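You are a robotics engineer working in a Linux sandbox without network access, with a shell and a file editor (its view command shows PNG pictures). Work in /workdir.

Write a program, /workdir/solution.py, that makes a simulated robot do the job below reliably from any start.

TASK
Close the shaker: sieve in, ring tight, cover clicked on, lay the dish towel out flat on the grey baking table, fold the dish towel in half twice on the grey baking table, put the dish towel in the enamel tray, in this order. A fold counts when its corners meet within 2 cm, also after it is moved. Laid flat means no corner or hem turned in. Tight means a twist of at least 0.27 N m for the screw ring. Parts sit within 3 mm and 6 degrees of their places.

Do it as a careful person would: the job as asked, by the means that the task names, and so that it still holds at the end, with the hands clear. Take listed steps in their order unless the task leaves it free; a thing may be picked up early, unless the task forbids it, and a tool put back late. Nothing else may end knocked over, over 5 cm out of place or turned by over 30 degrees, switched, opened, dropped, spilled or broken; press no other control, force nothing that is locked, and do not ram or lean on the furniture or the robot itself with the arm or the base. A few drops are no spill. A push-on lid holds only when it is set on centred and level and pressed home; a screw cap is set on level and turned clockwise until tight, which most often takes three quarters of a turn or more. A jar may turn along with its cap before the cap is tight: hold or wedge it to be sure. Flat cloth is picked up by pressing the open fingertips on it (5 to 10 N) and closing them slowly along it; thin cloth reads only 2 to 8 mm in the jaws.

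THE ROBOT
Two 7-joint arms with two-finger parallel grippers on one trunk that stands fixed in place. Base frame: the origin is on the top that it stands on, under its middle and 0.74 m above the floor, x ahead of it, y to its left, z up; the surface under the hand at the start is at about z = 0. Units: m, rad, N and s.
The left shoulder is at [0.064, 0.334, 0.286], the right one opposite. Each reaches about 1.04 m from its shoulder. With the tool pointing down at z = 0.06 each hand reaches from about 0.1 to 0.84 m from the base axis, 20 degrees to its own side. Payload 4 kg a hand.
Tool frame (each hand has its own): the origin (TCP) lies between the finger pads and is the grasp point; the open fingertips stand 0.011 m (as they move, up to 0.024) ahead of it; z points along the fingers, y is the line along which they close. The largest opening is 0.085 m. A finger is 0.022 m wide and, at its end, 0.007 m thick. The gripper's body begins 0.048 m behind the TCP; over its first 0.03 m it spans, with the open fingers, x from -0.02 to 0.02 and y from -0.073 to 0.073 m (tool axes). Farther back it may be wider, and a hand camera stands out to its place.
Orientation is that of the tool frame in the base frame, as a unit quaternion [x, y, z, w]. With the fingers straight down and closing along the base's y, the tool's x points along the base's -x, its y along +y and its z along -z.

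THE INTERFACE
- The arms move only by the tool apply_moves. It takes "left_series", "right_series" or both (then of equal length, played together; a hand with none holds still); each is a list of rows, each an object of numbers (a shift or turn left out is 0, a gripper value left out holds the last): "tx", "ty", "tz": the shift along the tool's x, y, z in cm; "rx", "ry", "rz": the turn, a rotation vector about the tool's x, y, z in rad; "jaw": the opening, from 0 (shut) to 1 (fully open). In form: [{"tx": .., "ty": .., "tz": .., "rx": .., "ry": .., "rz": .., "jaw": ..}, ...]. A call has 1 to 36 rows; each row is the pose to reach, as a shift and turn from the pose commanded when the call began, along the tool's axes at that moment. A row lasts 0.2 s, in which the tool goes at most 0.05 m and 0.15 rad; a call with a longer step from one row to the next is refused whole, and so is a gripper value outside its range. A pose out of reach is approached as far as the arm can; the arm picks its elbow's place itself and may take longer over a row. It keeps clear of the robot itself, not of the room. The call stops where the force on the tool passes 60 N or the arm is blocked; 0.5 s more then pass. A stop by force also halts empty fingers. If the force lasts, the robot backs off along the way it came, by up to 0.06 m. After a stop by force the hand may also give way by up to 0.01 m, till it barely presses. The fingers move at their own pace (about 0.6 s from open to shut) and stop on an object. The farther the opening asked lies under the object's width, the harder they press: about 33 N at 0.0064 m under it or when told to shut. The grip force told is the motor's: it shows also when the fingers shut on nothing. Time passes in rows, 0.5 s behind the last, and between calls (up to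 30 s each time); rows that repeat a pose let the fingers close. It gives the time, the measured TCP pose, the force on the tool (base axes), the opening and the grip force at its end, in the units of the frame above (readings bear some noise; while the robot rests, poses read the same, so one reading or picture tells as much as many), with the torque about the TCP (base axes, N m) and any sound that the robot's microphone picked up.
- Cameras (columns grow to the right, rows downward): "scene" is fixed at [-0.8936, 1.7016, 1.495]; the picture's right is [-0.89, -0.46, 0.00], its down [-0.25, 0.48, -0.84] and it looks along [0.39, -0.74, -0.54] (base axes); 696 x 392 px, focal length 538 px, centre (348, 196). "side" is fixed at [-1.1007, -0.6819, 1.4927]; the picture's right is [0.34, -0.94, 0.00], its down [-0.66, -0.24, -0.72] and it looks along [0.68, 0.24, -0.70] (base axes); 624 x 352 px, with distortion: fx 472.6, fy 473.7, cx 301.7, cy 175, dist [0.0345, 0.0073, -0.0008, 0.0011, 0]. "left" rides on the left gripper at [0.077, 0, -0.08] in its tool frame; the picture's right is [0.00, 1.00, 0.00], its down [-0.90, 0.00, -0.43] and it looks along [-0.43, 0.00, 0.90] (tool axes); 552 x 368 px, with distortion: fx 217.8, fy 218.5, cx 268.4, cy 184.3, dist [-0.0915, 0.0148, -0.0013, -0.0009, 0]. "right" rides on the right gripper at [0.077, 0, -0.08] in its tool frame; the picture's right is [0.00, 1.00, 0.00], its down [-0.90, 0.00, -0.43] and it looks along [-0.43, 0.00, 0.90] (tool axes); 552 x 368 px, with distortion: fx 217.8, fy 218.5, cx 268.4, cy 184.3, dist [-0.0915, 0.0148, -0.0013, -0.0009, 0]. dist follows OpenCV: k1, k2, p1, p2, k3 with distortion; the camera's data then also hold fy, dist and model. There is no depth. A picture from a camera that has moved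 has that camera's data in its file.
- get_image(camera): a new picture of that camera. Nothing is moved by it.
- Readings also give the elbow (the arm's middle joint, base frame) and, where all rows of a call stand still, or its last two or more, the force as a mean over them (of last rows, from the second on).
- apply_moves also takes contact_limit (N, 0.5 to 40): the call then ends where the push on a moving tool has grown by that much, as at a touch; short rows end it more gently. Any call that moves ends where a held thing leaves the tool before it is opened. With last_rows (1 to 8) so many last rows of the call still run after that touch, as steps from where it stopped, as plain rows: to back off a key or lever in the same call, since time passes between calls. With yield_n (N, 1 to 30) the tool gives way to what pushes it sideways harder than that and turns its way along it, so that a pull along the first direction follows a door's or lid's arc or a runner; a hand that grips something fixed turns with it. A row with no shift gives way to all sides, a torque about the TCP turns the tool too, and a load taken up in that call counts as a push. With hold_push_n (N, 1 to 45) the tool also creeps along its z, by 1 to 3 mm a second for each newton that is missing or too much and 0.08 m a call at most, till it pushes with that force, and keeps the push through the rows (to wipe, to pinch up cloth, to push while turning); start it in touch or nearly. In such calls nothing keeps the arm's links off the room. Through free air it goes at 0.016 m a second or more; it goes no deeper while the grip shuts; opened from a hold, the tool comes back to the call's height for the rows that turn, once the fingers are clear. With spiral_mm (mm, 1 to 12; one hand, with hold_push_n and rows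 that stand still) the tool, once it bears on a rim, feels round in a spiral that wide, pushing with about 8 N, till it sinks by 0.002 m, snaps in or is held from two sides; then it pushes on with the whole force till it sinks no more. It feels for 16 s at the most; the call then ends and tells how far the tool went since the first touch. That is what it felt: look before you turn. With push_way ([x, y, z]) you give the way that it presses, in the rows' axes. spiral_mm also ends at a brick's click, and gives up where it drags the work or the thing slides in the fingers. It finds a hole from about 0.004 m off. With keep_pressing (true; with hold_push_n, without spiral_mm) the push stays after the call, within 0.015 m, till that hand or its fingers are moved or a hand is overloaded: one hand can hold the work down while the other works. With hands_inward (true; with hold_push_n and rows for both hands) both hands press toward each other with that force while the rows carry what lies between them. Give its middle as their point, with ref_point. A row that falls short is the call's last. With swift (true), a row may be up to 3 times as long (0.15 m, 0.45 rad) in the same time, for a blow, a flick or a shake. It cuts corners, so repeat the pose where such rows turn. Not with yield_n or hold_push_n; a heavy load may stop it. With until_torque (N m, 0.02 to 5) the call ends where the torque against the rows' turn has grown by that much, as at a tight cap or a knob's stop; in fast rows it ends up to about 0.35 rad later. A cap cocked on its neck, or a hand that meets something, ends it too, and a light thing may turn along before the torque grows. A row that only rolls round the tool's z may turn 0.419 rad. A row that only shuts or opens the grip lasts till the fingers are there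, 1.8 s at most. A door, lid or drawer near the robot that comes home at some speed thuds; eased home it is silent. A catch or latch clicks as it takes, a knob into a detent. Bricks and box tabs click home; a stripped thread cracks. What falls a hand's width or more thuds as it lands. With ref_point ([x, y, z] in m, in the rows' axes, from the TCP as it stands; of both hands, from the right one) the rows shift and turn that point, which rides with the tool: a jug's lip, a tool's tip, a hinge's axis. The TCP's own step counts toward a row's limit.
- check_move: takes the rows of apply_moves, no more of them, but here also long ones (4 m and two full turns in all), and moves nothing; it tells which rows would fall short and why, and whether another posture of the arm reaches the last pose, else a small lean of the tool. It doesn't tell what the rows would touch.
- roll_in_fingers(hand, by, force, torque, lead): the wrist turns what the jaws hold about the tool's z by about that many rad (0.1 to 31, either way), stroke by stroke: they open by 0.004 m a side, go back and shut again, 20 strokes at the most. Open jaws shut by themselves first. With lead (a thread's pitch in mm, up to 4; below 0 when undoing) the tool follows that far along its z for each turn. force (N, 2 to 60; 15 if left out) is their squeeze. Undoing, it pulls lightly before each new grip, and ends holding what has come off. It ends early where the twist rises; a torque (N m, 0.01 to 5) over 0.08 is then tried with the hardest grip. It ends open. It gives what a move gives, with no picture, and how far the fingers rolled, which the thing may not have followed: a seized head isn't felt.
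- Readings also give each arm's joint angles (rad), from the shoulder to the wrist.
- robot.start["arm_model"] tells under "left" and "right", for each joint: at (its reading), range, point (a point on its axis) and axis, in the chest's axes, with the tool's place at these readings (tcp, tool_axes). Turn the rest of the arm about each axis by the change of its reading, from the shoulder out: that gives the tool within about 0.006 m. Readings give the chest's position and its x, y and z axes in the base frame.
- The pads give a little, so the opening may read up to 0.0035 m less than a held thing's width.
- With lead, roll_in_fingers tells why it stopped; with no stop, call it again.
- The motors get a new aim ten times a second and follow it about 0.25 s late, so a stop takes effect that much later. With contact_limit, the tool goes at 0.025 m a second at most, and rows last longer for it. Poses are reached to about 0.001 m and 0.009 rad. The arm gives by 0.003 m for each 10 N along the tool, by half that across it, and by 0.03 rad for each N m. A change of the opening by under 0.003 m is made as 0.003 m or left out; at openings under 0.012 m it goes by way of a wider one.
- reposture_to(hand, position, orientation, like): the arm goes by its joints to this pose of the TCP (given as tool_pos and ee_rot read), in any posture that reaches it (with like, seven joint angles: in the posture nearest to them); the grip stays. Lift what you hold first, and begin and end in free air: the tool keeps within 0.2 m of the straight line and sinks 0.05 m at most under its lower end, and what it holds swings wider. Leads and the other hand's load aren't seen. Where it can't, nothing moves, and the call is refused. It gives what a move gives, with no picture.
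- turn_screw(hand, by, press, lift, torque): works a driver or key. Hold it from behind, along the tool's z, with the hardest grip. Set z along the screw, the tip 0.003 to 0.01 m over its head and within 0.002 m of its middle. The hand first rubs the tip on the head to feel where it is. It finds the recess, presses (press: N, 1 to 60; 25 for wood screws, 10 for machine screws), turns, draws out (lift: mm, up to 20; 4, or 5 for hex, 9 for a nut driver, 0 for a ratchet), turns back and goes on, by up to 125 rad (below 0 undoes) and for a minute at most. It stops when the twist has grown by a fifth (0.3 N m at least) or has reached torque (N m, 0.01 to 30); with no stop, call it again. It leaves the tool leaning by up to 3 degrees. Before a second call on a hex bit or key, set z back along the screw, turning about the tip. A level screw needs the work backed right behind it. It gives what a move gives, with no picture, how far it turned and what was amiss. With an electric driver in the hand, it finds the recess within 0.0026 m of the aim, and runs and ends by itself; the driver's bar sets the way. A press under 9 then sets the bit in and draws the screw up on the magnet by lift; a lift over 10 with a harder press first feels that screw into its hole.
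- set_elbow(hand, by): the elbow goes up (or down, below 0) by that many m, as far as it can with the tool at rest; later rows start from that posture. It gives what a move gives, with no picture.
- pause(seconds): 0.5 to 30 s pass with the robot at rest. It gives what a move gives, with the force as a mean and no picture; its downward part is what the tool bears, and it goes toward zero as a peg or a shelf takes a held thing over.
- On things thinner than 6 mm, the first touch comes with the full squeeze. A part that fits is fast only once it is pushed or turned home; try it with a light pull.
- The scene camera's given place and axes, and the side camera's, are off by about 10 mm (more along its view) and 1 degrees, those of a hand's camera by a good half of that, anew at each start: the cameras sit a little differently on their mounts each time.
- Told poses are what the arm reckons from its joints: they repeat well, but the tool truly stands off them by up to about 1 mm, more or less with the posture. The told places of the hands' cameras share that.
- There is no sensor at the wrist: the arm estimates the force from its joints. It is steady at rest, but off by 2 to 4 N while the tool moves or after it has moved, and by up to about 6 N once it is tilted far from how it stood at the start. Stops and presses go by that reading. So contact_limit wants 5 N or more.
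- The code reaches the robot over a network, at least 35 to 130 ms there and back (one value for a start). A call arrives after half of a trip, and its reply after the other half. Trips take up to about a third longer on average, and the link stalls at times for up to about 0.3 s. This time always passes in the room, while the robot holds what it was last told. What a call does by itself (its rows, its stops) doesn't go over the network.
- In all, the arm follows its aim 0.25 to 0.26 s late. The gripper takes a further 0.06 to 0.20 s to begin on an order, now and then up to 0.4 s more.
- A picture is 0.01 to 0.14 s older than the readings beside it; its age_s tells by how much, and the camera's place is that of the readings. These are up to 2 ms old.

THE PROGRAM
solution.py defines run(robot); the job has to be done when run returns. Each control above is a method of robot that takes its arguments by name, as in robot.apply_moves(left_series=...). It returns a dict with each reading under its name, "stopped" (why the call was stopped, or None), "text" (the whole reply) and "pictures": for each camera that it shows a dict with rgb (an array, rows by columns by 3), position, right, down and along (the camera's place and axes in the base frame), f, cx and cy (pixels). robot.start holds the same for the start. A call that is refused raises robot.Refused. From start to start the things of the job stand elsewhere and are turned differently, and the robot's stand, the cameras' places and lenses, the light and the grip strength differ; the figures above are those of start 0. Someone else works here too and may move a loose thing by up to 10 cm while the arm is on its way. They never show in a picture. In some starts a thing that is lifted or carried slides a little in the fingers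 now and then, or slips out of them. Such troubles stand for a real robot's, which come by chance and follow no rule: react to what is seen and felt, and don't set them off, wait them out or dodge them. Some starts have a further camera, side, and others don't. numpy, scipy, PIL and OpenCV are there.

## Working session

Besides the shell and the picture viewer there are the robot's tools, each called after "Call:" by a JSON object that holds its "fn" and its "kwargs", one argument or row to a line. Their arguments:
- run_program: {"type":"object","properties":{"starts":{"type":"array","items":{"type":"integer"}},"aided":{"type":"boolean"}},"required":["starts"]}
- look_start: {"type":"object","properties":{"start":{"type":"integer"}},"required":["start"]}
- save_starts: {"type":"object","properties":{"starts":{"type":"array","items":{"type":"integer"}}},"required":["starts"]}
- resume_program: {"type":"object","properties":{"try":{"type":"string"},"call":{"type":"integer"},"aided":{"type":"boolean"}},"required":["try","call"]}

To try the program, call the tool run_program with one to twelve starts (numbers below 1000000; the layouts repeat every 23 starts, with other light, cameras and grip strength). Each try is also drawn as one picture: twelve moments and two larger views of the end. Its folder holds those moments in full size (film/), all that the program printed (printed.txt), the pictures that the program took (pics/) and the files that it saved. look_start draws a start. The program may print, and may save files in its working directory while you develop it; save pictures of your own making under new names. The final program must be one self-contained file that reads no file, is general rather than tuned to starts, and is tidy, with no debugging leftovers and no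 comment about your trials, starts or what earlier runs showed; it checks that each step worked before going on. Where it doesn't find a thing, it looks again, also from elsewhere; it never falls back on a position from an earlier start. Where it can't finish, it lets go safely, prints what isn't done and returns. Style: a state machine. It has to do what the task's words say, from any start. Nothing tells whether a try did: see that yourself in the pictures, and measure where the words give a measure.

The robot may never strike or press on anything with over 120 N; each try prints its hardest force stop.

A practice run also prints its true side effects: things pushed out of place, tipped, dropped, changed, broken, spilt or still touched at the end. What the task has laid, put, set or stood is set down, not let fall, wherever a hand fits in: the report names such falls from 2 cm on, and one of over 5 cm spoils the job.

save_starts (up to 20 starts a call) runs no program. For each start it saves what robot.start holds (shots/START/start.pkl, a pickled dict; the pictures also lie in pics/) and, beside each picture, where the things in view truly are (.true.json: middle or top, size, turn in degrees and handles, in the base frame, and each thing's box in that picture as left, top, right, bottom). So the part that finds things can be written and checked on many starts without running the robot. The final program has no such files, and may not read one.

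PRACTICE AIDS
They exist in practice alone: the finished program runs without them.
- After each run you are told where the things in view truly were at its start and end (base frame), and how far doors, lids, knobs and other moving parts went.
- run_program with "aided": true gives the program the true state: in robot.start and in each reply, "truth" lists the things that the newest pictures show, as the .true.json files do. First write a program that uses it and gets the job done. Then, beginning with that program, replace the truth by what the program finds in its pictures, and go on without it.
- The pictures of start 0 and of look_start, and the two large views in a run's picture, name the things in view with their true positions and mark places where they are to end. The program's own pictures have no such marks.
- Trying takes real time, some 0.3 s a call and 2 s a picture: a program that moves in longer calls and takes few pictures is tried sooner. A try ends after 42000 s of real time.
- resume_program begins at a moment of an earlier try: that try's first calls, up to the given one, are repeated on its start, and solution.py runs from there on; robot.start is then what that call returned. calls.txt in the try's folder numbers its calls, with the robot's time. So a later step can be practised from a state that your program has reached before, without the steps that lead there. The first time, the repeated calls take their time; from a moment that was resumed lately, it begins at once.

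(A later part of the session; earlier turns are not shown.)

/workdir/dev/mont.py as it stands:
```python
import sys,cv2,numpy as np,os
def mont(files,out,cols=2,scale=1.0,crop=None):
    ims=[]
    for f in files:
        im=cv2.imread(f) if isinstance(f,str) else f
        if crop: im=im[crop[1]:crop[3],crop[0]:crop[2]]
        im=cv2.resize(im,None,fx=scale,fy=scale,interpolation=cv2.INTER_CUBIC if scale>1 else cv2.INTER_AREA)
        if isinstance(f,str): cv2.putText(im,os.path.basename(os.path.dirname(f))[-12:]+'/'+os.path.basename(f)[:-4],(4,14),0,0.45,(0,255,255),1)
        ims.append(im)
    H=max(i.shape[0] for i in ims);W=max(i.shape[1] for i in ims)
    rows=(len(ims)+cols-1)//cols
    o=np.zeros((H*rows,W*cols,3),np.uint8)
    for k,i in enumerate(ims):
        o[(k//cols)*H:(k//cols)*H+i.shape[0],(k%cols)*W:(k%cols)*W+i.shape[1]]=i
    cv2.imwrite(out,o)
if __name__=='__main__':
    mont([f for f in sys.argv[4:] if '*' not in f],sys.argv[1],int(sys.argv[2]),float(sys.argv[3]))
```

Call:
{"fn": "run_program", "kwargs": {
  "starts": [203],
  "aided": true
}}

```text
start 203: the program ran to its end; ended at 28 s after 123 calls; force stops 0; side effects: none; picture: runs/142_start203/film.png
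truly, at the start (base frame, m): sieve top middle [0.217, 0.224, 0.022], turned -157.0 degrees; screw ring middle [0.032, 0.219, 0.02], turned 65.0 degrees; dust cover middle [0.122, 0.115, 0.019], turned -5.0 degrees; dish towel middle [0.122, -0.193, 0.03], its own corners [[0.192, -0.29, 0.001], [0.091, -0.173, 0.001], [-0.004, -0.155, 0.001], [0.176, -0.261, 0.035]], 14% lying open; grey baking table top [0.33, -0.23, 0.0], turned 90.0 degrees; towel tray top [0.115, -0.653, 0.004], turned -89.0 degrees; shaker can middle [0.195, 0.125, 0.055], turned -90.0 degrees
truly, at the end (base frame, m): sieve top middle [0.217, 0.224, 0.022], turned -157.0 degrees; screw ring middle [0.032, 0.219, 0.02], turned 65.0 degrees; dust cover middle [0.122, 0.115, 0.019], turned -5.0 degrees; dish towel middle [0.122, -0.193, 0.03], its own corners [[0.192, -0.29, 0.001], [0.091, -0.173, 0.001], [-0.004, -0.155, 0.001], [0.176, -0.261, 0.035]], 14% lying open; grey baking table top [0.33, -0.23, 0.0], turned 90.0 degrees; towel tray top [0.115, -0.653, 0.004], turned -89.0 degrees; shaker can middle [0.195, 0.125, 0.055], turned -90.0 degrees; small drying board middle [0.135, 0.16, 0.006], turned -90.0 degrees
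-0.25 pl 0 pr 0.45 ll 0 lr 0 ['ok', 'ok', [('1', 'other arm', '0.023')]] 1
-0.25 pl 0 pr 0.45 ll 0.2 lr 0 ['ok', 'ok', [('1', 'other arm', '0.023')]] 2
-0.25 pl 0 pr 0.45 ll 0 lr -0.2 ['ok', 'ok', [('1', 'other arm', '0.023')]] 4
-0.25 pl 0 pr 0.45 ll 0.2 lr -0.2 ['ok', 'ok', [('1', 'other arm', '0.023')]] 5
-0.25 pl 0.06 pr 0.36 ll 0 lr 0 ['ok', 'ok', 'ok'] 6
-0.25 pl 0.06 pr 0.36 ll 0.2 lr 0 ['ok', 'ok', 'ok'] 6
-0.25 pl 0.06 pr 0.36 ll 0 lr -0.2 ['ok', 'ok', 'ok'] 7
-0.25 pl 0.06 pr 0.36 ll 0.2 lr -0.2 ['ok', 'ok', 'ok'] 7
-0.25 pl 0 pr 0.36 ll 0 lr 0 ['ok', 'ok', 'ok'] 8
-0.25 pl 0 pr 0.36 ll 0.2 lr 0 ['ok', 'ok', 'ok'] 8
-0.25 pl 0 pr 0.36 ll 0 lr -0.2 ['ok', 'ok', 'ok'] 9
-0.25 pl 0 pr 0.36 ll 0.2 lr -0.2 ['ok', 'ok', 'ok'] 9
-0.25 pl 0 pr 0.28 ll 0 lr 0 ['ok', 'ok', 'ok'] 10
-0.25 pl 0 pr 0.28 ll 0.2 lr 0 ['ok', 'ok', 'ok'] 10
-0.25 pl 0 pr 0.28 ll 0 lr -0.2 ['ok', 'ok', 'ok'] 11
-0.25 pl 0 pr 0.28 ll 0.2 lr -0.2 ['ok', 'ok', 'ok'] 11
-0.25 pl -0.05 pr 0.36 ll 0 lr 0 ['ok', 'ok', 'ok'] 12
-0.25 pl -0.05 pr 0.36 ll 0.2 lr 0 ['ok', 'ok', 'ok'] 12
-0.25 pl -0.05 pr 0.36 ll 0 lr -0.2 ['ok', 'ok', 'ok'] 13
-0.25 pl -0.05 pr 0.36 ll 0.2 lr -0.2 ['ok', 'ok', 'ok'] 14
-0.275 pl 0 pr 0.45 ll 0 lr 0 ['ok', [('7', 'other arm', '0.038')], [('1', 'other arm', '0.032')]] 15
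-0.275 pl 0 pr 0.45 ll 0.2 lr 0 ['ok', 'ok', [('1', 'other arm', '0.032')]] 16
-0.275 pl 0 pr 0.45 ll 0 lr -0.2 ['ok', 'ok', [('1', 'other arm', '0.032')]] 18
-0.275 pl 0 pr 0.45 ll 0.2 lr -0.2 ['ok', 'ok', [('1', 'other arm', '0.032')]] 19
-0.275 pl 0.06 pr 0.36 ll 0 lr 0 ['ok', 'ok', 'ok'] 19
-0.275 pl 0.06 pr 0.36 ll 0.2 lr 0 ['ok', 'ok', 'ok'] 20
-0.275 pl 0.06 pr 0.36 ll 0 lr -0.2 ['ok', 'ok', 'ok'] 21
-0.275 pl 0.06 pr 0.36 ll 0.2 lr -0.2 ['ok', 'ok', 'ok'] 21
-0.275 pl 0 pr 0.36 ll 0 lr 0 ['ok', 'ok', 'ok'] 22
-0.275 pl 0 pr 0.36 ll 0.2 lr 0 ['ok', 'ok', 'ok'] 22
-0.275 pl 0 pr 0.36 ll 0 lr -0.2 ['ok', 'ok', 'ok'] 23
-0.275 pl 0 pr 0.36 ll 0.2 lr -0.2 ['ok', 'ok', 'ok'] 23
-0.275 pl 0 pr 0.28 ll 0 lr 0 ['ok', 'ok', 'ok'] 24
-0.275 pl 0 pr 0.28 ll 0.2 lr 0 ['ok', 'ok', 'ok'] 24
-0.275 pl 0 pr 0.28 ll 0 lr -0.2 ['ok', 'ok', 'ok'] 25
-0.275 pl 0 pr 0.28 ll 0.2 lr -0.2 ['ok', 'ok', 'ok'] 25
-0.275 pl -0.05 pr 0.36 ll 0 lr 0 ['ok', 'ok', [('7', 'other arm', '0.01')]] 26
-0.275 pl -0.05 pr 0.36 ll 0.2 lr 0 ['ok', 'ok', 'ok'] 27
-0.275 pl -0.05 pr 0.36 ll 0 lr -0.2 ['ok', 'ok', 'ok'] 27
-0.275 pl -0.05 pr 0.36 ll 0.2 lr -0.2 ['ok', 'ok', 'ok'] 28
```

```bash
cd /workdir; for s in 202 208; do echo == $s; grep -E "^(STATE (spread|smooth|square|draw|unt)|CORNER|BEND|WIPE|RECT)" runs/141_start$s/log.txt | sed -E 's/np.float64//g; s/ call [0-9]+//; s/reach \[[^]]*\] //' | cut -c1-130 | head -75; done
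```

```text
== 202
STATE untangle t 27.3
STATE spread t 109.7
RECT [[645, -250], [677, 212], [367, 262], [306, -223]] sides [463, 313, 489, 340] bulge 14 skew 10 blunt [9, 1, 2, 11]
STATE spread t 150.8
RECT [[647, -245], [650, 240], [318, 240], [314, -252]] sides [485, 332, 492, 334] bulge 6 skew -9 blunt [1, 7, 4, 14]
STATE smooth t 179.8
CORNER left [650, 240] lack 14.0 height 6 true ('c1', 'd', 12, 'z', 13)
CORNER right [647, -245] lack 7.0 height 8 true ('c0', 'd', -1, 'z', 14)
BEND {'left': 0.0017}
CORNER left [650, 240] lack 4.0 height 3 true ('c1', 'd', 1, 'z', 5)
CORNER left [318, 240] lack 4.0 height 4 true ('c2', 'd', -3, 'z', 7)
CORNER right [314, -252] lack 14.5 height -1 true ('c3', 'd', 21, 'z', 1)
BEND {'right': 0.0021}
CORNER right [314, -252] lack 16.2 height 8 true ('c3', 'd', 10, 'z', 1)
WIPE right
CORNER right [314, -252] lack 13.5 height 2 true ('c3', 'd', 11, 'z', 1)
BEND {'right': 0.0017}
CORNER right [314, -252] lack 15.0 height 7 true ('c3', 'd', 0, 'z', 1)
RECT [[636, -261], [644, 227], [309, 227], [299, -264]] sides [488, 335, 491, 337] bulge 5 skew -11 blunt [2, 5, 5, 17]
STATE spread t 243.7
RECT [[645, -246], [647, 243], [310, 247], [310, -242]] sides [489, 337, 489, 335] bulge 6 skew 4 blunt [12, 3, 10, 2]
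STATE smooth t 273.6
CORNER left [647, 243] lack 3.0 height 1 true ('c2', 'd', 0, 'z', 3)
CORNER right [645, -246] lack 12.7 height 3 true ('c3', 'd', 16, 'z', 11)
BEND {'right': 0.0013}
CORNER right [645, -246] lack 3.5 height 1 true ('c3', 'd', 3, 'z', 4)
CORNER left [310, 247] lack 13.3 height 7 true ('c1', 'd', 10, 'z', 13)
CORNER right [310, -242] lack 4.8 height -1 true ('c0', 'd', -6, 'z', 1)
BEND {'left': 0.0021}
CORNER left [310, 247] lack 17.2 height 7 true ('c1', 'd', -1, 'z', 11)
WIPE left
CORNER left [310, 247] lack 14.0 height 7 true ('c1', 'd', -5, 'z', 11)
BEND {'left': 0.0017}
CORNER left [310, 247] lack 12.7 height 5 true ('c1', 'd', -9, 'z', 7)
BEND {'left': 0.0023}
CORNER left [310, 247] lack 22.5 height 6 true ('c1', 'd', -20, 'z', 2)
RECT [[629, -214], [618, 272], [286, 270], [291, -214]] sides [487, 333, 484, 338] bulge 7 skew 6 blunt [7, 2, 21, 4]
STATE spread t 360.1
RECT [[639, -246], [653, 245], [315, 241], [301, -246]] sides [491, 338, 487, 337] bulge 7 skew -17 blunt [3, 16, 4, 18]
STATE smooth t 390.6
CORNER left [653, 245] lack 16.0 height 6 true ('c1', 'd', 15, 'z', 8)
CORNER right [639, -246] lack 4.5 height 1 true ('c0', 'd', -7, 'z', 4)
BEND {'left': 0.0021}
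CORNER left [653, 245] lack 17.2 height 6 true ('c1', 'd', 13, 'z', 8)
WIPE left
CORNER left [653, 245] lack 5.5 height 4 true ('c1', 'd', -4, 'z', 7)
CORNER left [315, 241] lack 5.5 height -1 true ('c2', 'd', -4, 'z', 2)
CORNER right [301, -246] lack 24.3 height 11 true ('c3', 'd', 27, 'z', 13)
BEND {'right': 0.0017}
CORNER right [301, -246] lack 5.0 height 1 true ('c3', 'd', 18, 'z', 3)
WIPE right
CORNER right [301, -246] lack 5.2 height -1 true ('c3', 'd', 17, 'z', 1)
RECT [[640, -243], [661, 252], [322, 249], [303, -236]] sides [495, 339, 486, 337] bulge 6 skew -18 blunt [3, 8, 4, 11]
STATE spread t 450.0
RECT [[645, -243], [653, 250], [317, 250], [307, -229]] sides [493, 336, 479, 338] bulge 7 skew 1 blunt [8, 5, 6, 3]
STATE smooth t 480.2
CORNER left [653, 250] lack 4.8 height 3 true ('c2', 'd', 3, 'z', 6)
CORNER right [645, -243] lack 4.3 height 3 true ('c3', 'd', 6, 'z', 6)
CORNER left [317, 250] lack 12.2 height 7 true ('c1', 'd', 4, 'z', 11)
CORNER right [307, -229] lack 5.3 height 1 true ('c0', 'd', -6, 'z', 1)
BEND {'left': 0.0013}
CORNER left [317, 250] lack 6.0 height 5 true ('c1', 'd', 3, 'z', 8)
RECT [[644, -244], [653, 250], [313, 250], [307, -228]] sides [494, 340, 478, 337] bulge 11 skew 4 blunt [9, 4, 11, 2]
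STATE square up t 528.2
RECT [[643, -242], [658, 248], [319, 254], [305, -231]] sides [490, 339, 485, 338] bulge 10 skew -2 blunt [7, 4, 10, 4]
STATE draw nearer t 544.0
RECT [[629, -244], [639, 249], [300, 255], [289, -230]] sides [494, 339, 486, 340] bulge 11 skew 4 blunt [10, 4, 11, 3]
STATE square up t 553.9
== 208
STATE untangle t 17.8
STATE spread t 96.6
RECT [[682, -234], [641, 258], [302, 204], [349, -269]] sides [494, 343, 476, 335] bulge 15 skew -19 blunt [39, 6, 6, 5]
STATE smooth t 129.2
WIPE right
CORNER left [641, 258] lack 1.8 height 4 true ('c2', 'd', 5, 'z', 6)
CORNER right [682, -234] lack 19.5 height 10 true ('c3', 'd', -3, 'z', 2)
BEND {'right': 0.002}
CORNER right [682, -234] lack 20.2 height 8 true ('c3', 'd', 1, 'z', 1)
CORNER left [302, 204] lack 3.2 height 0 true ('c1', 'd', 13, 'z', 1)
CORNER right [349, -269] lack 4.3 height -2 true ('c0', 'd', -6, 'z', 1)
RECT [[705, -243], [646, 249], [308, 192], [371, -285]] sides [495, 342, 482, 337] bulge 6 skew -10 blunt [20, 5, 7, 4]
STATE spread t 164.5
RECT [[636, -249], [657, 239], [313, 252], [305, -238]] sides [488, 344, 489, 332] bulge 6 skew 3 blunt [3, 10, 4, 29]
STATE smooth t 204.9
CORNER left [657, 239] lack 12.5 height 7 true ('c1', 'd', 11, 'z', 13)
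CORNER right [636, -249] lack 7.0 height 8 true ('c0', 'd', 0, 'z', 12)
BEND {'left': 0.0012}
CORNER left [657, 239] lack 2.5 height -1 true ('c1', 'd', -2, 'z', 1)
WIPE right
CORNER left [313, 252] lack 2.0 height 1 true ('c2', 'd', 5, 'z', 1)
CORNER right [305, -238] lack 27.5 height -1 true ('c3', 'd', -8, 'z', 1)
BEND {'right': 0.002}
CORNER right [305, -238] lack 41.2 height 9 true ('c3', 'd', -10, 'z', 1)
RECT [[604, -287], [638, 195], [293, 220], [264, -268]] sides [484, 346, 488, 341] bulge 6 skew -1 blunt [5, 4, 4, 38]
STATE spread t 252.5
RECT [[603, -287], [639, 195], [293, 220], [264, -268]] sides [484, 347, 489, 340] bulge 6 skew -1 blunt [4, 5, 4, 38]
STATE spread t 270.5
RECT [[603, -287], [639, 195], [293, 220], [263, -268]] sides [484, 347, 488, 340] bulge 9 skew -1 blunt [5, 6, 4, 38]
STATE spread t 288.2
RECT [[603, -287], [638, 195], [293, 220], [264, -268]] sides [484, 346, 489, 340] bulge 6 skew -1 blunt [4, 5, 4, 38]
STATE spread t 305.9
RECT [[644, -261], [657, 233], [312, 237], [310, -246]] sides [495, 345, 482, 334] bulge 6 skew 7 blunt [26, 1, 10, 2]
STATE smooth t 335.7
WIPE right
CORNER left [657, 233] lack 1.8 height 4 true ('c2', 'd', -2, 'z', 6)
CORNER right [644, -261] lack 20.2 height 13 true ('c3', 'd', 22, 'z', 6)
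BEND {'right': 0.002}
CORNER right [644, -261] lack 27.5 height 12 true ('c3', 'd', 23, 'z', 8)
CORNER left [312, 237] lack 12.7 height 5 true ('c1', 'd', 13, 'z', 10)
CORNER right [310, -246] lack 4.8 height -2 true ('c0', 'd', -7, 'z', 1)
BEND {'left': 0.0012}
CORNER left [312, 237] lack 3.2 height 1 true ('c1', 'd', -1, 'z', 1)
RECT [[647, -261], [657, 234], [312, 234], [311, -249]] sides [495, 345, 483, 336] bulge 6 skew 3 blunt [24, 1, 3, 4]
STATE spread t 384.4
RECT [[653, -238], [651, 249], [310, 249], [314, -242]] sides [487, 341, 491, 339] bulge 6 skew 0 blunt [2, 17, 2, 29]
STATE smooth t 412.7
CORNER left [651, 249] lack 25.3 height 13 true ('c1', 'd', 17, 'z', 16)
CORNER right [653, -238] lack 6.8 height 4 true ('c0', 'd', -3, 'z', 9)
BEND {'left': 0.0016}
CORNER left [651, 249] lack 6.5 height 0 true ('c1', 'd', 4, 'z', 1)
WIPE right
CORNER left [310, 249] lack 1.2 height 1 true ('c2', 'd', -3, 'z', 1)
CORNER right [314, -242] lack 29.0 height 1 true ('c3', 'd', 23, 'z', 1)
BEND {'right': 0.0}
CORNER right [314, -242] lack 27.8 height -1 true ('c3', 'd', 5, 'z', 1)
RECT [[644, -253], [646, 237], [302, 237], [302, -253]] sides [490, 344, 490, 343] bulge 31 skew -1 blunt [5, 10, 3, 25]
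STATE spread t 460.6
RECT [[679, -249], [650, 241], [310, 212], [345, -272]] sides [492, 341, 486, 335] bulge 7 skew -5 blunt [34, 6, 7, 5]
STATE smooth t 490.4
WIPE right
CORNER left [650, 241] lack 7.3 height 11 true ('c2', 'd', 6, 'z', 13)
CORNER right [679, -249] lack 22.0 height 8 true ('c3', 'd', 8, 'z', 8)
BEND {'left': 0.0016, 'right': 0.0016}
CORNER left [650, 241] lack 7.7 height 15 true ('c2', 'd', -3, 'z', 18)
CORNER right [679, -249] lack 15.2 height 2 true ('c3', 'd', 12, 'z', 1)
BEND {'right': 0.0}
CORNER right [679, -249] lack 15.5 height 2 true ('c3', 'd', 12, 'z', 1)
CORNER left [310, 212] lack 7.2 height 6 true ('c1', 'd', 19, 'z', 8)
CORNER right [345, -272] lack 6.0 height -1 true ('c0', 'd', 9, 'z', 1)
RECT [[694, -250], [669, 238], [336, 220], [357, -265]] sides [488, 334, 486, 338] bulge 5 skew -1 blunt [16, 5, 7, 4]
STATE spread t 538.9
```

```bash
cd /workdir; grep -n "class Board" -A42 src/*.py | cut -d- -f3- | cut -c1-170; grep -n "def setup" -B2 -A22 dev/*.py | cut -c1-190 | head -40; ls runs/141_start210/*map.png | tail -12
```

```text
src/c_parts.py:7:class Board:
    """The wooden board under the shaker. Its outline also serves to calibrate the hand cameras."""

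    def __init__(self, values):
        self.values = values
        self.centre, self.axes, self.half = vec(*values[:2], 0), turned(Z * values[2]), np.array(values[3:5])

    def beyond(self, points):
        """How far points lie outside the board (below 0: inside), and the way out."""
        local = ((points - self.centre) @ self.axes)[..., :2]
        corner = 0.012
        excess = np.abs(local) - self.half + corner
        way = np.where((excess > 0).any(axis=-1, keepdims=True), unit(np.maximum(excess, 0)),
                       excess == excess.max(axis=-1, keepdims=True)) * np.sign(local)
        distance = norm(np.maximum(excess, 0)) + np.minimum(excess.max(axis=-1), 0) - corner
        return distance, way @ self.axes[:, :2].T

    def outline(self, view):
        points, tangents = [], []
        for quarter in range(4):
            out, along = (self.axes @ turned(Z * quarter * PI / 2)).T[:2]
            depth, span = self.half[quarter % 2], self.half[1 - quarter % 2] - 0.018
            middle = self.centre + out * depth
            height = 0.001 if (view.told - middle) @ out > 0 else BOARD_TOP - 0.001
            points.append(middle + Z * height + np.linspace(-span, span, 30)[:, None] * along)
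            tangents.append(np.tile(along, (30, 1)))
        return np.concatenate(points), np.concatenate(tangents), np.ones(120, bool)

    @staticmethod
    def rough(view):
        """The board as the largest wood-coloured patch on the table, or None."""
        wood = (view.yellowness > 0.3) & (view.redness > 0.08) & (view.redness < view.yellowness)
        for patch in blobs(cv2.morphologyEx(wood.astype(np.uint8), cv2.MORPH_OPEN, np.ones((3, 3))), 40)[:3]:
            points = view.on_plane(pixels_of(patch), BOARD_TOP)[:, :2].astype(np.float32)
            centre, size, angle = cv2.minAreaRect(points)
            if 0.1 < min(size) and max(size) < 0.35 and -0.1 < centre[0] < WALL_X and WALL_Y < centre[1] < 0.5:
                return Board(vec(*centre, math.radians(angle), size[0] / 2, size[1] / 2))
        return None


def calibrate(views, board=None):
    """Fit the mount of the views' camera, and the board unless it is given, to the board's outline."""
    camera = views[0].camera
dev/hooks.py-36-    cv2.imwrite('p%03dmap.png'%arms.calls,im[::-1,::-1]); gaps(arms,'survey')
dev/hooks.py-37-def start_no(): return int(os.getcwd().split('start')[-1]) if 'start' in os.getcwd() else 0
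dev/hooks.py:38:def setup(robot):
dev/hooks.py-39-    job=Job(robot); arms,eyes,sh=job.arms,job.eyes,job.shaker; f='/workdir/dev/state_%d.pkl'%start_no()
dev/hooks.py-40-    if not os.path.exists(f):
dev/hooks.py-41-        sh.prepare()
dev/hooks.py-42-        pickle.dump(({h:(c.mount,c.grey) for h,c in eyes.cameras.items()},sh.can,[RING.solid(*sh.loose[RING])] if RING in sh.loose else []),open(f,'wb'))
dev/hooks.py-43-    cams,can,red=pickle.load(open(f,'rb'))
dev/hooks.py-44-    job.spreading,job.folding=[k(arms,eyes,Board(vec(0.135,0.16,0,0.1,0.125)),red) for k in (Spreading,Folding)]
dev/hooks.py-45-    for h in HANDS: eyes.cameras[h].mount,eyes.cameras[h].grey=cams[h]
dev/hooks.py-46-    arms.posts.append((vec(0.195,0.125,0.114),0.0305))
dev/hooks.py-47-    return job
dev/hooks.py-48-def peek(eyes,hand='left'):
dev/hooks.py-49-    eyes.arms.call('get_image',camera=hand); return corners(eyes.arms)
dev/hooks.py-50-def mm(v): return np.round(np.array(v)*1000).astype(int).tolist()
dev/hooks.py-51-def restore(robot,run):
dev/hooks.py-52-    import glob
dev/hooks.py-53-    job=Job(robot); arms,eyes=job.arms,job.eyes
dev/hooks.py-54-    for h in HANDS:
dev/hooks.py-55-        d=pickle.load(open(sorted(glob.glob('/workdir/runs/%s/p*%s.pkl'%(run,h[0])))[-1],'rb'))
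dev/hooks.py-56-        eyes.cameras[h].mount,eyes.cameras[h].grey=d['mount'],d['grey']
dev/hooks.py-57-    job.spreading,job.folding=[k(arms,eyes,Board(vec(0.135,0.16,0,0.1,0.125)),[RING.solid(vec(0.196,0.125,0.087),Z)]) for k in (Spreading,Folding)]
dev/hooks.py-58-    arms.posts.append((vec(0.195,0.125,0.114),0.0305))
dev/hooks.py-59-    return job
dev/hooks.py-60-def nearest_corner(arms,corner,out):
runs/141_start210/p154map.png
runs/141_start210/p200map.png
runs/141_start210/p213map.png
runs/141_start210/p226map.png
runs/141_start210/p239map.png
runs/141_start210/p253map.png
runs/141_start210/p269map.png
runs/141_start210/p285map.png
runs/141_start210/p304map.png
runs/141_start210/p323map.png
runs/141_start210/p341map.png
runs/141_start210/p355map.png
```

```bash
cd /workdir; python3 dev/mont.py /tmp/a.png 3 0.8 runs/141_start210/p154map.png runs/141_start211/p198map.png $(ls runs/141_start207/*map.png | tail -4 | head -1) runs/141_start210/p200map.png; grep -h "board" runs/118_start2*/log.txt runs/112_start30*/log.txt 2>/dev/null | head -24 | cut -c1-140
```

```text
(no output)
```

View /tmp/a.png

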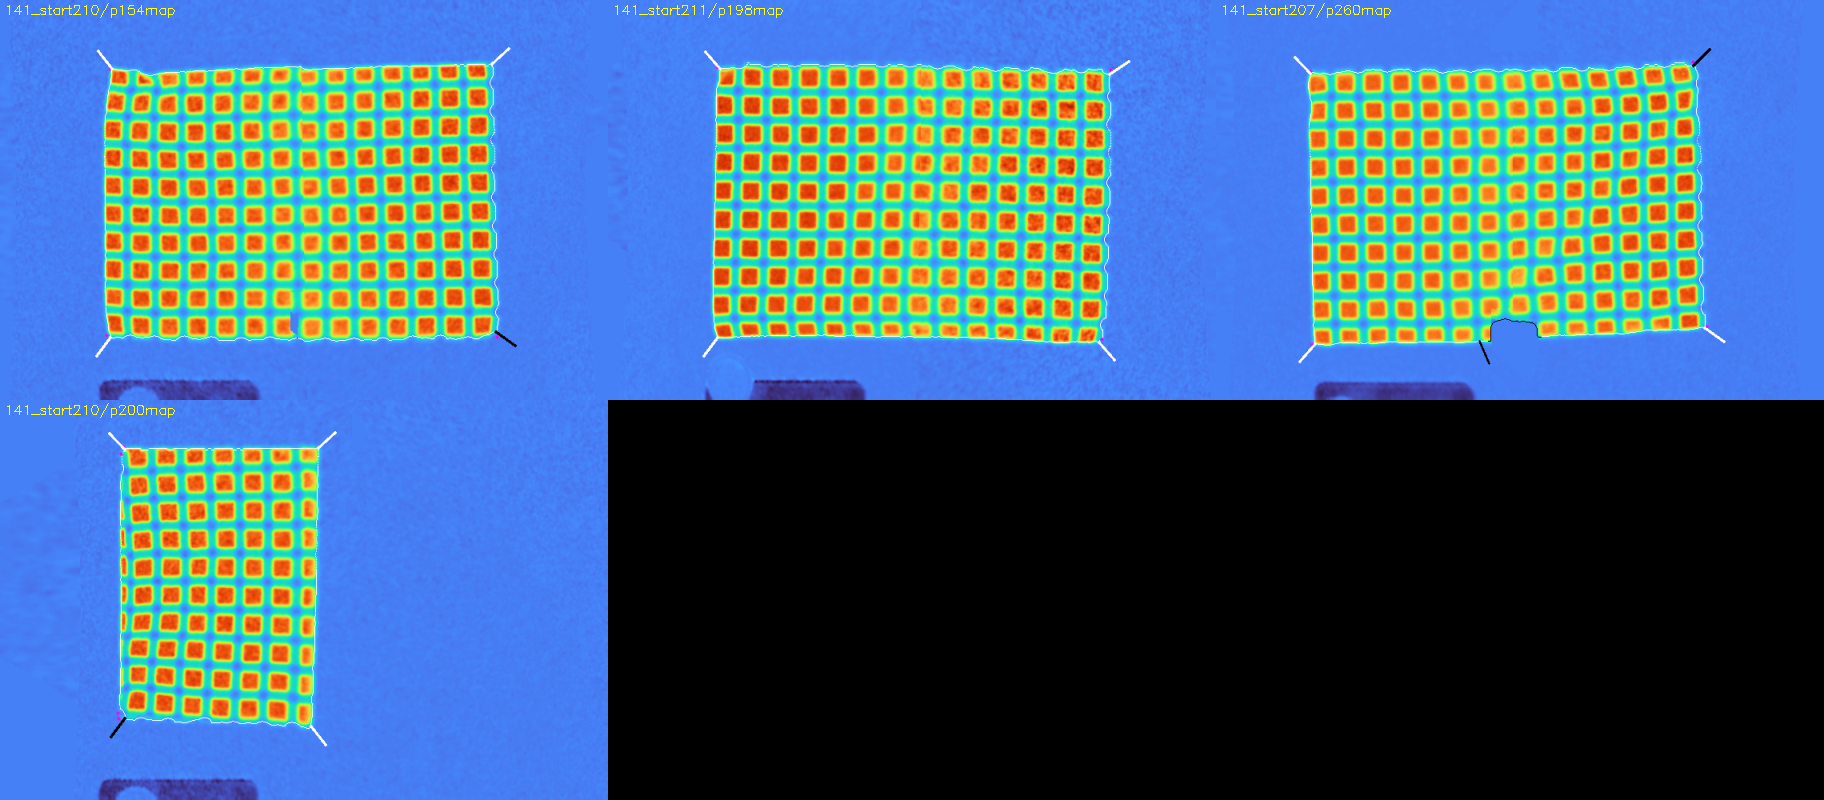

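```bash
cd /workdir; cat > /tmp/c.py <<'E'
import sys,re,glob
import numpy as np
def pts(l): return np.array([[int(v) for v in m.split()] for m in re.findall(r'\(([-\d ]+)\)',l)])
for run in (140,141):
  for d in sorted(glob.glob(f'runs/{run}_start*')):
    L=open(d+'/log.txt').read().split('\n'); after=False; before=None
    for i,l in enumerate(L):
        if l.startswith('GAPS survey'):
            f=pts(l); left=np.argsort(-f[:,1])[:2]; left=left[np.argsort(f[left,0])]; cur=f[left]
        if l.startswith('RECT'):
            if after: print(d[5:],'before',before[0],before[1],'after',cur.tolist(),l.split('sides')[1]); after=False
            rect=l.split('blunt')[1]
        if l.startswith('STATE crease'): after=True; before=cur.tolist(),rect
E
python3 /tmp/c.py | tr -d ','; grep -n "def corners" -A32 src/e_sight.py; grep -n "def bluntness" -A10 src/e_sight.py
```

```text
140_start200 before [[319 245 1] [653 245 4]]  [5 3 5 1] after [[324 247 1] [658 244 4]]  [487 344 490 335] bulge 7 skew -7 blunt [5 9 4 2]
140_start201 before [[304 244 1] [646 248 5]]  [8 6 5 7] after [[302 247 1] [643 255 1]]  [485 333 484 341] bulge 5 skew -4 blunt [5 4 2 6]
140_start201 before [[301 247 1] [643 255 1]]  [8 5 5 7] after [[302 247 1] [642 255 1]]  [488 338 484 337] bulge 7 skew -3 blunt [4 9 1 5]
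140_start201 before [[300 246 1] [643 256 1]]  [6 7 5 7] after [[296 246 1] [635 271 3]]  [486 335 486 339] bulge 5 skew -6 blunt [4 5 1 7]
140_start201 before [[291 240 1] [634 280 1]]  [8 5 5 7] after [[296 244 1] [635 277 1]]  [490 336 485 338] bulge 5 skew -3 blunt [5 8 1 6]
140_start202 before [[315 260 1] [648 255 2]]  [11 3 15 6] after [[323 262 1] [647 254 1]]  [491 333 490 338] bulge 6 skew 1 blunt [8 4 15 7]
140_start203 before [[314 235 1] [655 240 1]]  [5 3 4 5] after [[318 238 1] [650 246 1]]  [481 334 485 337] bulge 6 skew -5 blunt [4 3 4 3]
140_start203 before [[314 240 1] [653 248 1]]  [5 3 6 6] after [[317 241 1] [647 249 15]]  [481 334 486 338] bulge 5 skew -3 blunt [4 6 5 6]
140_start203 before [[283 238 1] [625 255 7]]  [4 5 3 6] after [[292 242 1] [619 262 1]]  [479 335 484 336] bulge 6 skew -8 blunt [3 6 6 7]
140_start203 before [[289 243 1] [624 265 1]]  [4 6 4 6] after [[291 244 1] [620 268 1]]  [483 334 484 336] bulge 6 skew -6 blunt [4 3 6 7]
140_start203 before [[287 244 1] [623 270 1]]  [5 4 3 5] after [[288 244 1] [621 277 14]]  [482 335 487 336] bulge 6 skew -4 blunt [3 1 6 6]
140_start203 before [[285 244 1] [621 280 1]]  [5 4 4 5] after [[305 252 1] [611 288 6]]  [475 316 489 339] bulge 7 skew 2 blunt [5 5 3 7]
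140_start204 before [[315 213 1] [655 225 1]]  [5 2 9 3] after [[319 215 1] [653 223 1]]  [487 336 487 337] bulge 5 skew 3 blunt [2 3 11 2]
140_start204 before [[319 215 1] [657 223 1]]  [6 2 10 4] after [[326 219 1] [657 221 1]]  [486 335 488 338] bulge 5 skew 5 blunt [4 3 11 3]
140_start204 before [[307 246 10] [648 258 1]]  [4 2 5 5] after [[311 249 10] [650 254 1]]  [491 340 490 336] bulge 6 skew 1 blunt [4 2 6 3]
140_start205 before [[320 251 4] [657 241 1]]  [6 5 3 6] after [[328 258 4] [650 243 1]]  [489 332 490 339] bulge 10 skew 15 blunt [7 7 7 3]
140_start205 before [[275 246 13] [609 264 3]]  [5 8 2 9] after [[281 248 13] [607 266 1]]  [490 334 490 338] bulge 12 skew 0 blunt [4 8 1 6]
140_start206 before [[300 276 2] [641 275 1]]  [0 6 3 7] after [[306 278 2] [643 274 1]]  [484 333 489 341] bulge 7 skew 1 blunt [1 3 3 10]
140_start207 before [[309 243 1] [649 242 2]]  [6 5 5 4] after [[313 245 1] [647 245 5]]  [485 335 491 336] bulge 6 skew 3 blunt [7 2 6 6]
140_start209 before [[304 258 3] [639 235 1]]  [6 12 2 9] after [[312 266 3] [632 240 1]]  [484 319 489 342] bulge 10 skew 11 blunt [7 9 0 11]
140_start210 before [[306 244 5] [644 244 1]]  [3 7 6 4] after [[308 245 6] [643 245 1]]  [488 331 491 343] bulge 6 skew 2 blunt [6 4 6 4]
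140_start211 before [[313 243 2] [651 242 8]]  [3 5 4 5] after [[316 244 2] [651 245 7]]  [491 337 488 338] bulge 6 skew -2 blunt [6 5 3 4]
141_start200 before [[295 240 5] [634 242 6]]  [7 2 5 6] after [[308 246 5] [621 251 9]]  [470 320 486 343] bulge 5 skew 0 blunt [7 5 5 7]
141_start200 before [[301 239 5] [630 248 7]]  [5 3 6 8] after [[301 239 5] [616 254 5]]  [467 324 483 343] bulge 6 skew 0 blunt [5 8 4 8]
141_start201 before [[301 247 10] [638 249 3]]  [2 2 6 5] after [[313 250 10] [611 254 1]]  [474 316 486 341] bulge 5 skew -9 blunt [1 18 3 9]
141_start203 before [[301 266 1] [632 256 9]]  [5 5 9 3] after [[306 268 1] [631 262 8]]  [479 329 479 338] bulge 6 skew -10 blunt [8 6 3 6]
141_start203 before [[295 263 1] [629 267 7]]  [6 4 5 3] after [[315 273 1] [618 273 1]]  [465 312 481 337] bulge 9 skew 2 blunt [7 5 3 5]
141_start203 before [[278 237 3] [616 259 11]]  [3 6 6 5] after [[283 239 3] [617 260 11]]  [486 332 488 340] bulge 7 skew -5 blunt [3 4 5 5]
141_start204 before [[306 239 8] [641 231 9]]  [5 10 3 4] after [[308 242 6] [646 232 1]]  [492 335 488 339] bulge 6 skew 2 blunt [4 8 3 2]
141_start204 before [[307 238 2] [648 233 1]]  [6 5 3 2] after [[310 240 2] [649 230 1]]  [487 335 486 338] bulge 6 skew 5 blunt [7 7 3 3]
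141_start205 before [[317 277 1] [651 251 2]]  [2 2 4 5] after [[322 279 1] [649 250 1]]  [485 332 490 341] bulge 5 skew -4 blunt [1 4 4 6]
141_start205 before [[317 275 1] [651 250 1]]  [5 1 4 4] after [[321 276 1] [652 248 1]]  [479 334 486 340] bulge 6 skew -4 blunt [5 4 4 7]
141_start205 before [[317 275 1] [652 249 1]]  [7 1 3 7] after [[341 279 1] [645 256 1]]  [466 325 489 342] bulge 10 skew -1 blunt [6 16 5 8]
141_start205 before [[305 252 6] [647 254 5]]  [3 2 0 5] after [[305 256 6] [642 260 11]]  [485 334 488 339] bulge 7 skew 2 blunt [2 3 1 4]
141_start206 before [[298 233 1] [634 238 1]]  [3 8 5 9] after [[303 235 1] [627 233 6]]  [482 331 485 341] bulge 5 skew 0 blunt [5 10 6 8]
141_start206 before [[295 229 1] [627 234 4]]  [4 7 7 7] after [[300 231 1] [627 236 4]]  [477 334 481 338] bulge 5 skew -3 blunt [1 8 6 4]
141_start206 before [[296 227 1] [628 237 4]]  [4 5 5 7] after [[298 227 1] [627 237 3]]  [476 334 481 340] bulge 5 skew -3 blunt [3 6 7 4]
141_start207 before [[294 257 1] [633 257 9]]  [3 7 1 1] after [[300 260 1] [627 253 6]]  [483 332 490 326] bulge 8 skew 11 blunt [5 7 3 2]
141_start209 before [[300 230 1] [637 229 1]]  [5 4 2 5] after [[307 233 1] [636 235 1]]  [479 327 488 341] bulge 6 skew -6 blunt [6 2 3 8]
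141_start209 before [[308 231 1] [646 232 1]]  [3 3 3 2] after [[309 231 1] [640 234 1]]  [480 332 485 339] bulge 6 skew 1 blunt [5 4 4 4]
141_start209 before [[306 227 1] [641 234 1]]  [2 4 3 2] after [[310 229 1] [638 239 9]]  [473 325 485 340] bulge 7 skew -5 blunt [4 4 3 5]
141_start209 before [[280 219 1] [617 240 1]]  [2 1 3 4] after [[287 223 1] [619 240 10]]  [470 318 485 340] bulge 8 skew 0 blunt [5 1 3 7]
141_start210 before [[306 244 12] [645 249 4]]  [2 3 6 8] after [[311 246 12] [642 246 2]]  [488 333 490 340] bulge 5 skew -1 blunt [2 5 5 7]
141_start210 before [[311 246 12] [642 246 2]]  [2 3 5 8] after [[310 246 12] [643 242 5]]  [484 329 491 341] bulge 5 skew 3 blunt [1 8 7 7]
141_start211 before [[306 242 4] [645 235 7]]  [3 4 5 8] after [[307 245 3] [642 242 2]]  [486 333 492 340] bulge 5 skew 6 blunt [6 5 6 7]
132:    def corners(self, stretch):
133-        """The corners of a four-sided towel, anticlockwise, beginning with a long side that runs toward +y or +x."""
134-        centre, size, angle = cv2.minAreaRect((self.points[:, :2] * 1000).astype(np.float32))
135-        along = turned(Z * (math.radians(angle) + PI / 2 * (size[1] > size[0])))[:, 0]
136-        along *= np.sign(along @ (0.5, 1, 0))
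137-        across = np.cross(Z, along)
138-        return np.array([self.corner((vec(*centre, 0) + along * a * max(size) / 2 + across * b * min(size) / 2) / 1000,
139-                                     -along * a, -across * b, stretch) for a, b in ((-1, -1), (1, -1), (1, 1), (-1, 1))])
140-
141-    def bluntness(self, corners):
142-        return np.array([norm(self.points - corner).min() for corner in corners])
143-
144-    def rectangle(self, long, short, slack, stretch=(0.022, 0.11)):
145-        """The corners, if the towel is a straight-sided rectangle of this size within the slack; else None."""
146-        try:
147-            corners = self.corners(stretch)
148-        except Failed:
149-            return None
150-        sides = np.roll(corners, -1, axis=0) - corners
151-        points = self.points[self.true & (norm(self.points[:, None] - corners).min(axis=1) > 0.05)]
152-        bulge = np.abs(np.einsum('psk,sk->ps', points[:, None] - corners, unit(np.cross(Z, sides)))).min(axis=1).max()
153-        say('RECT', mm(corners[:, :2]), 'sides', mm(norm(sides)), 'bulge', mm(bulge), 'skew', mm(skew(corners)), 'blunt', mm(self.bluntness(corners)))  # DEV
154-        return corners if max(*np.abs(norm(sides) - (long, short) * 2), bulge, abs(skew(corners)) / 2) < slack else None
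155-
156-    def stripe_phase(self, start, end):
157-        """Where the stripes lie against the edge between two corners, as a complex number."""
158-        along, depths, phase = unit(end - start), np.arange(-0.02, 0.1, 0.0005), 0
159-        edge = start + np.arange(0.04, norm(end - start) - 0.04, 0.001)[:, None] * along
160-        dyed = self.plan.at(self.plan.dye, edge[:, None] + depths[:, None] * np.cross(Z, along))
161-        for first in range(0, len(edge) - 70, 35):
162-            profile = dyed[first:first + 70].mean(axis=0)
163-            depth = depths - depths[np.argmax(profile > 0.2 * profile[depths > 0.03].mean())]
164-            phase += (profile * (np.abs(depth - 0.006 - CHECK) < CHECK)) @ np.exp(2j * PI * depth / CHECK)
141:    def bluntness(self, corners):
142-        return np.array([norm(self.points - corner).min() for corner in corners])
143-
144-    def rectangle(self, long, short, slack, stretch=(0.022, 0.11)):
145-        """The corners, if the towel is a straight-sided rectangle of this size within the slack; else None."""
146-        try:
147-            corners = self.corners(stretch)
148-        except Failed:
149-            return None
150-        sides = np.roll(corners, -1, axis=0) - corners
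151-        points = self.points[self.true & (norm(self.points[:, None] - corners).min(axis=1) > 0.05)]
```

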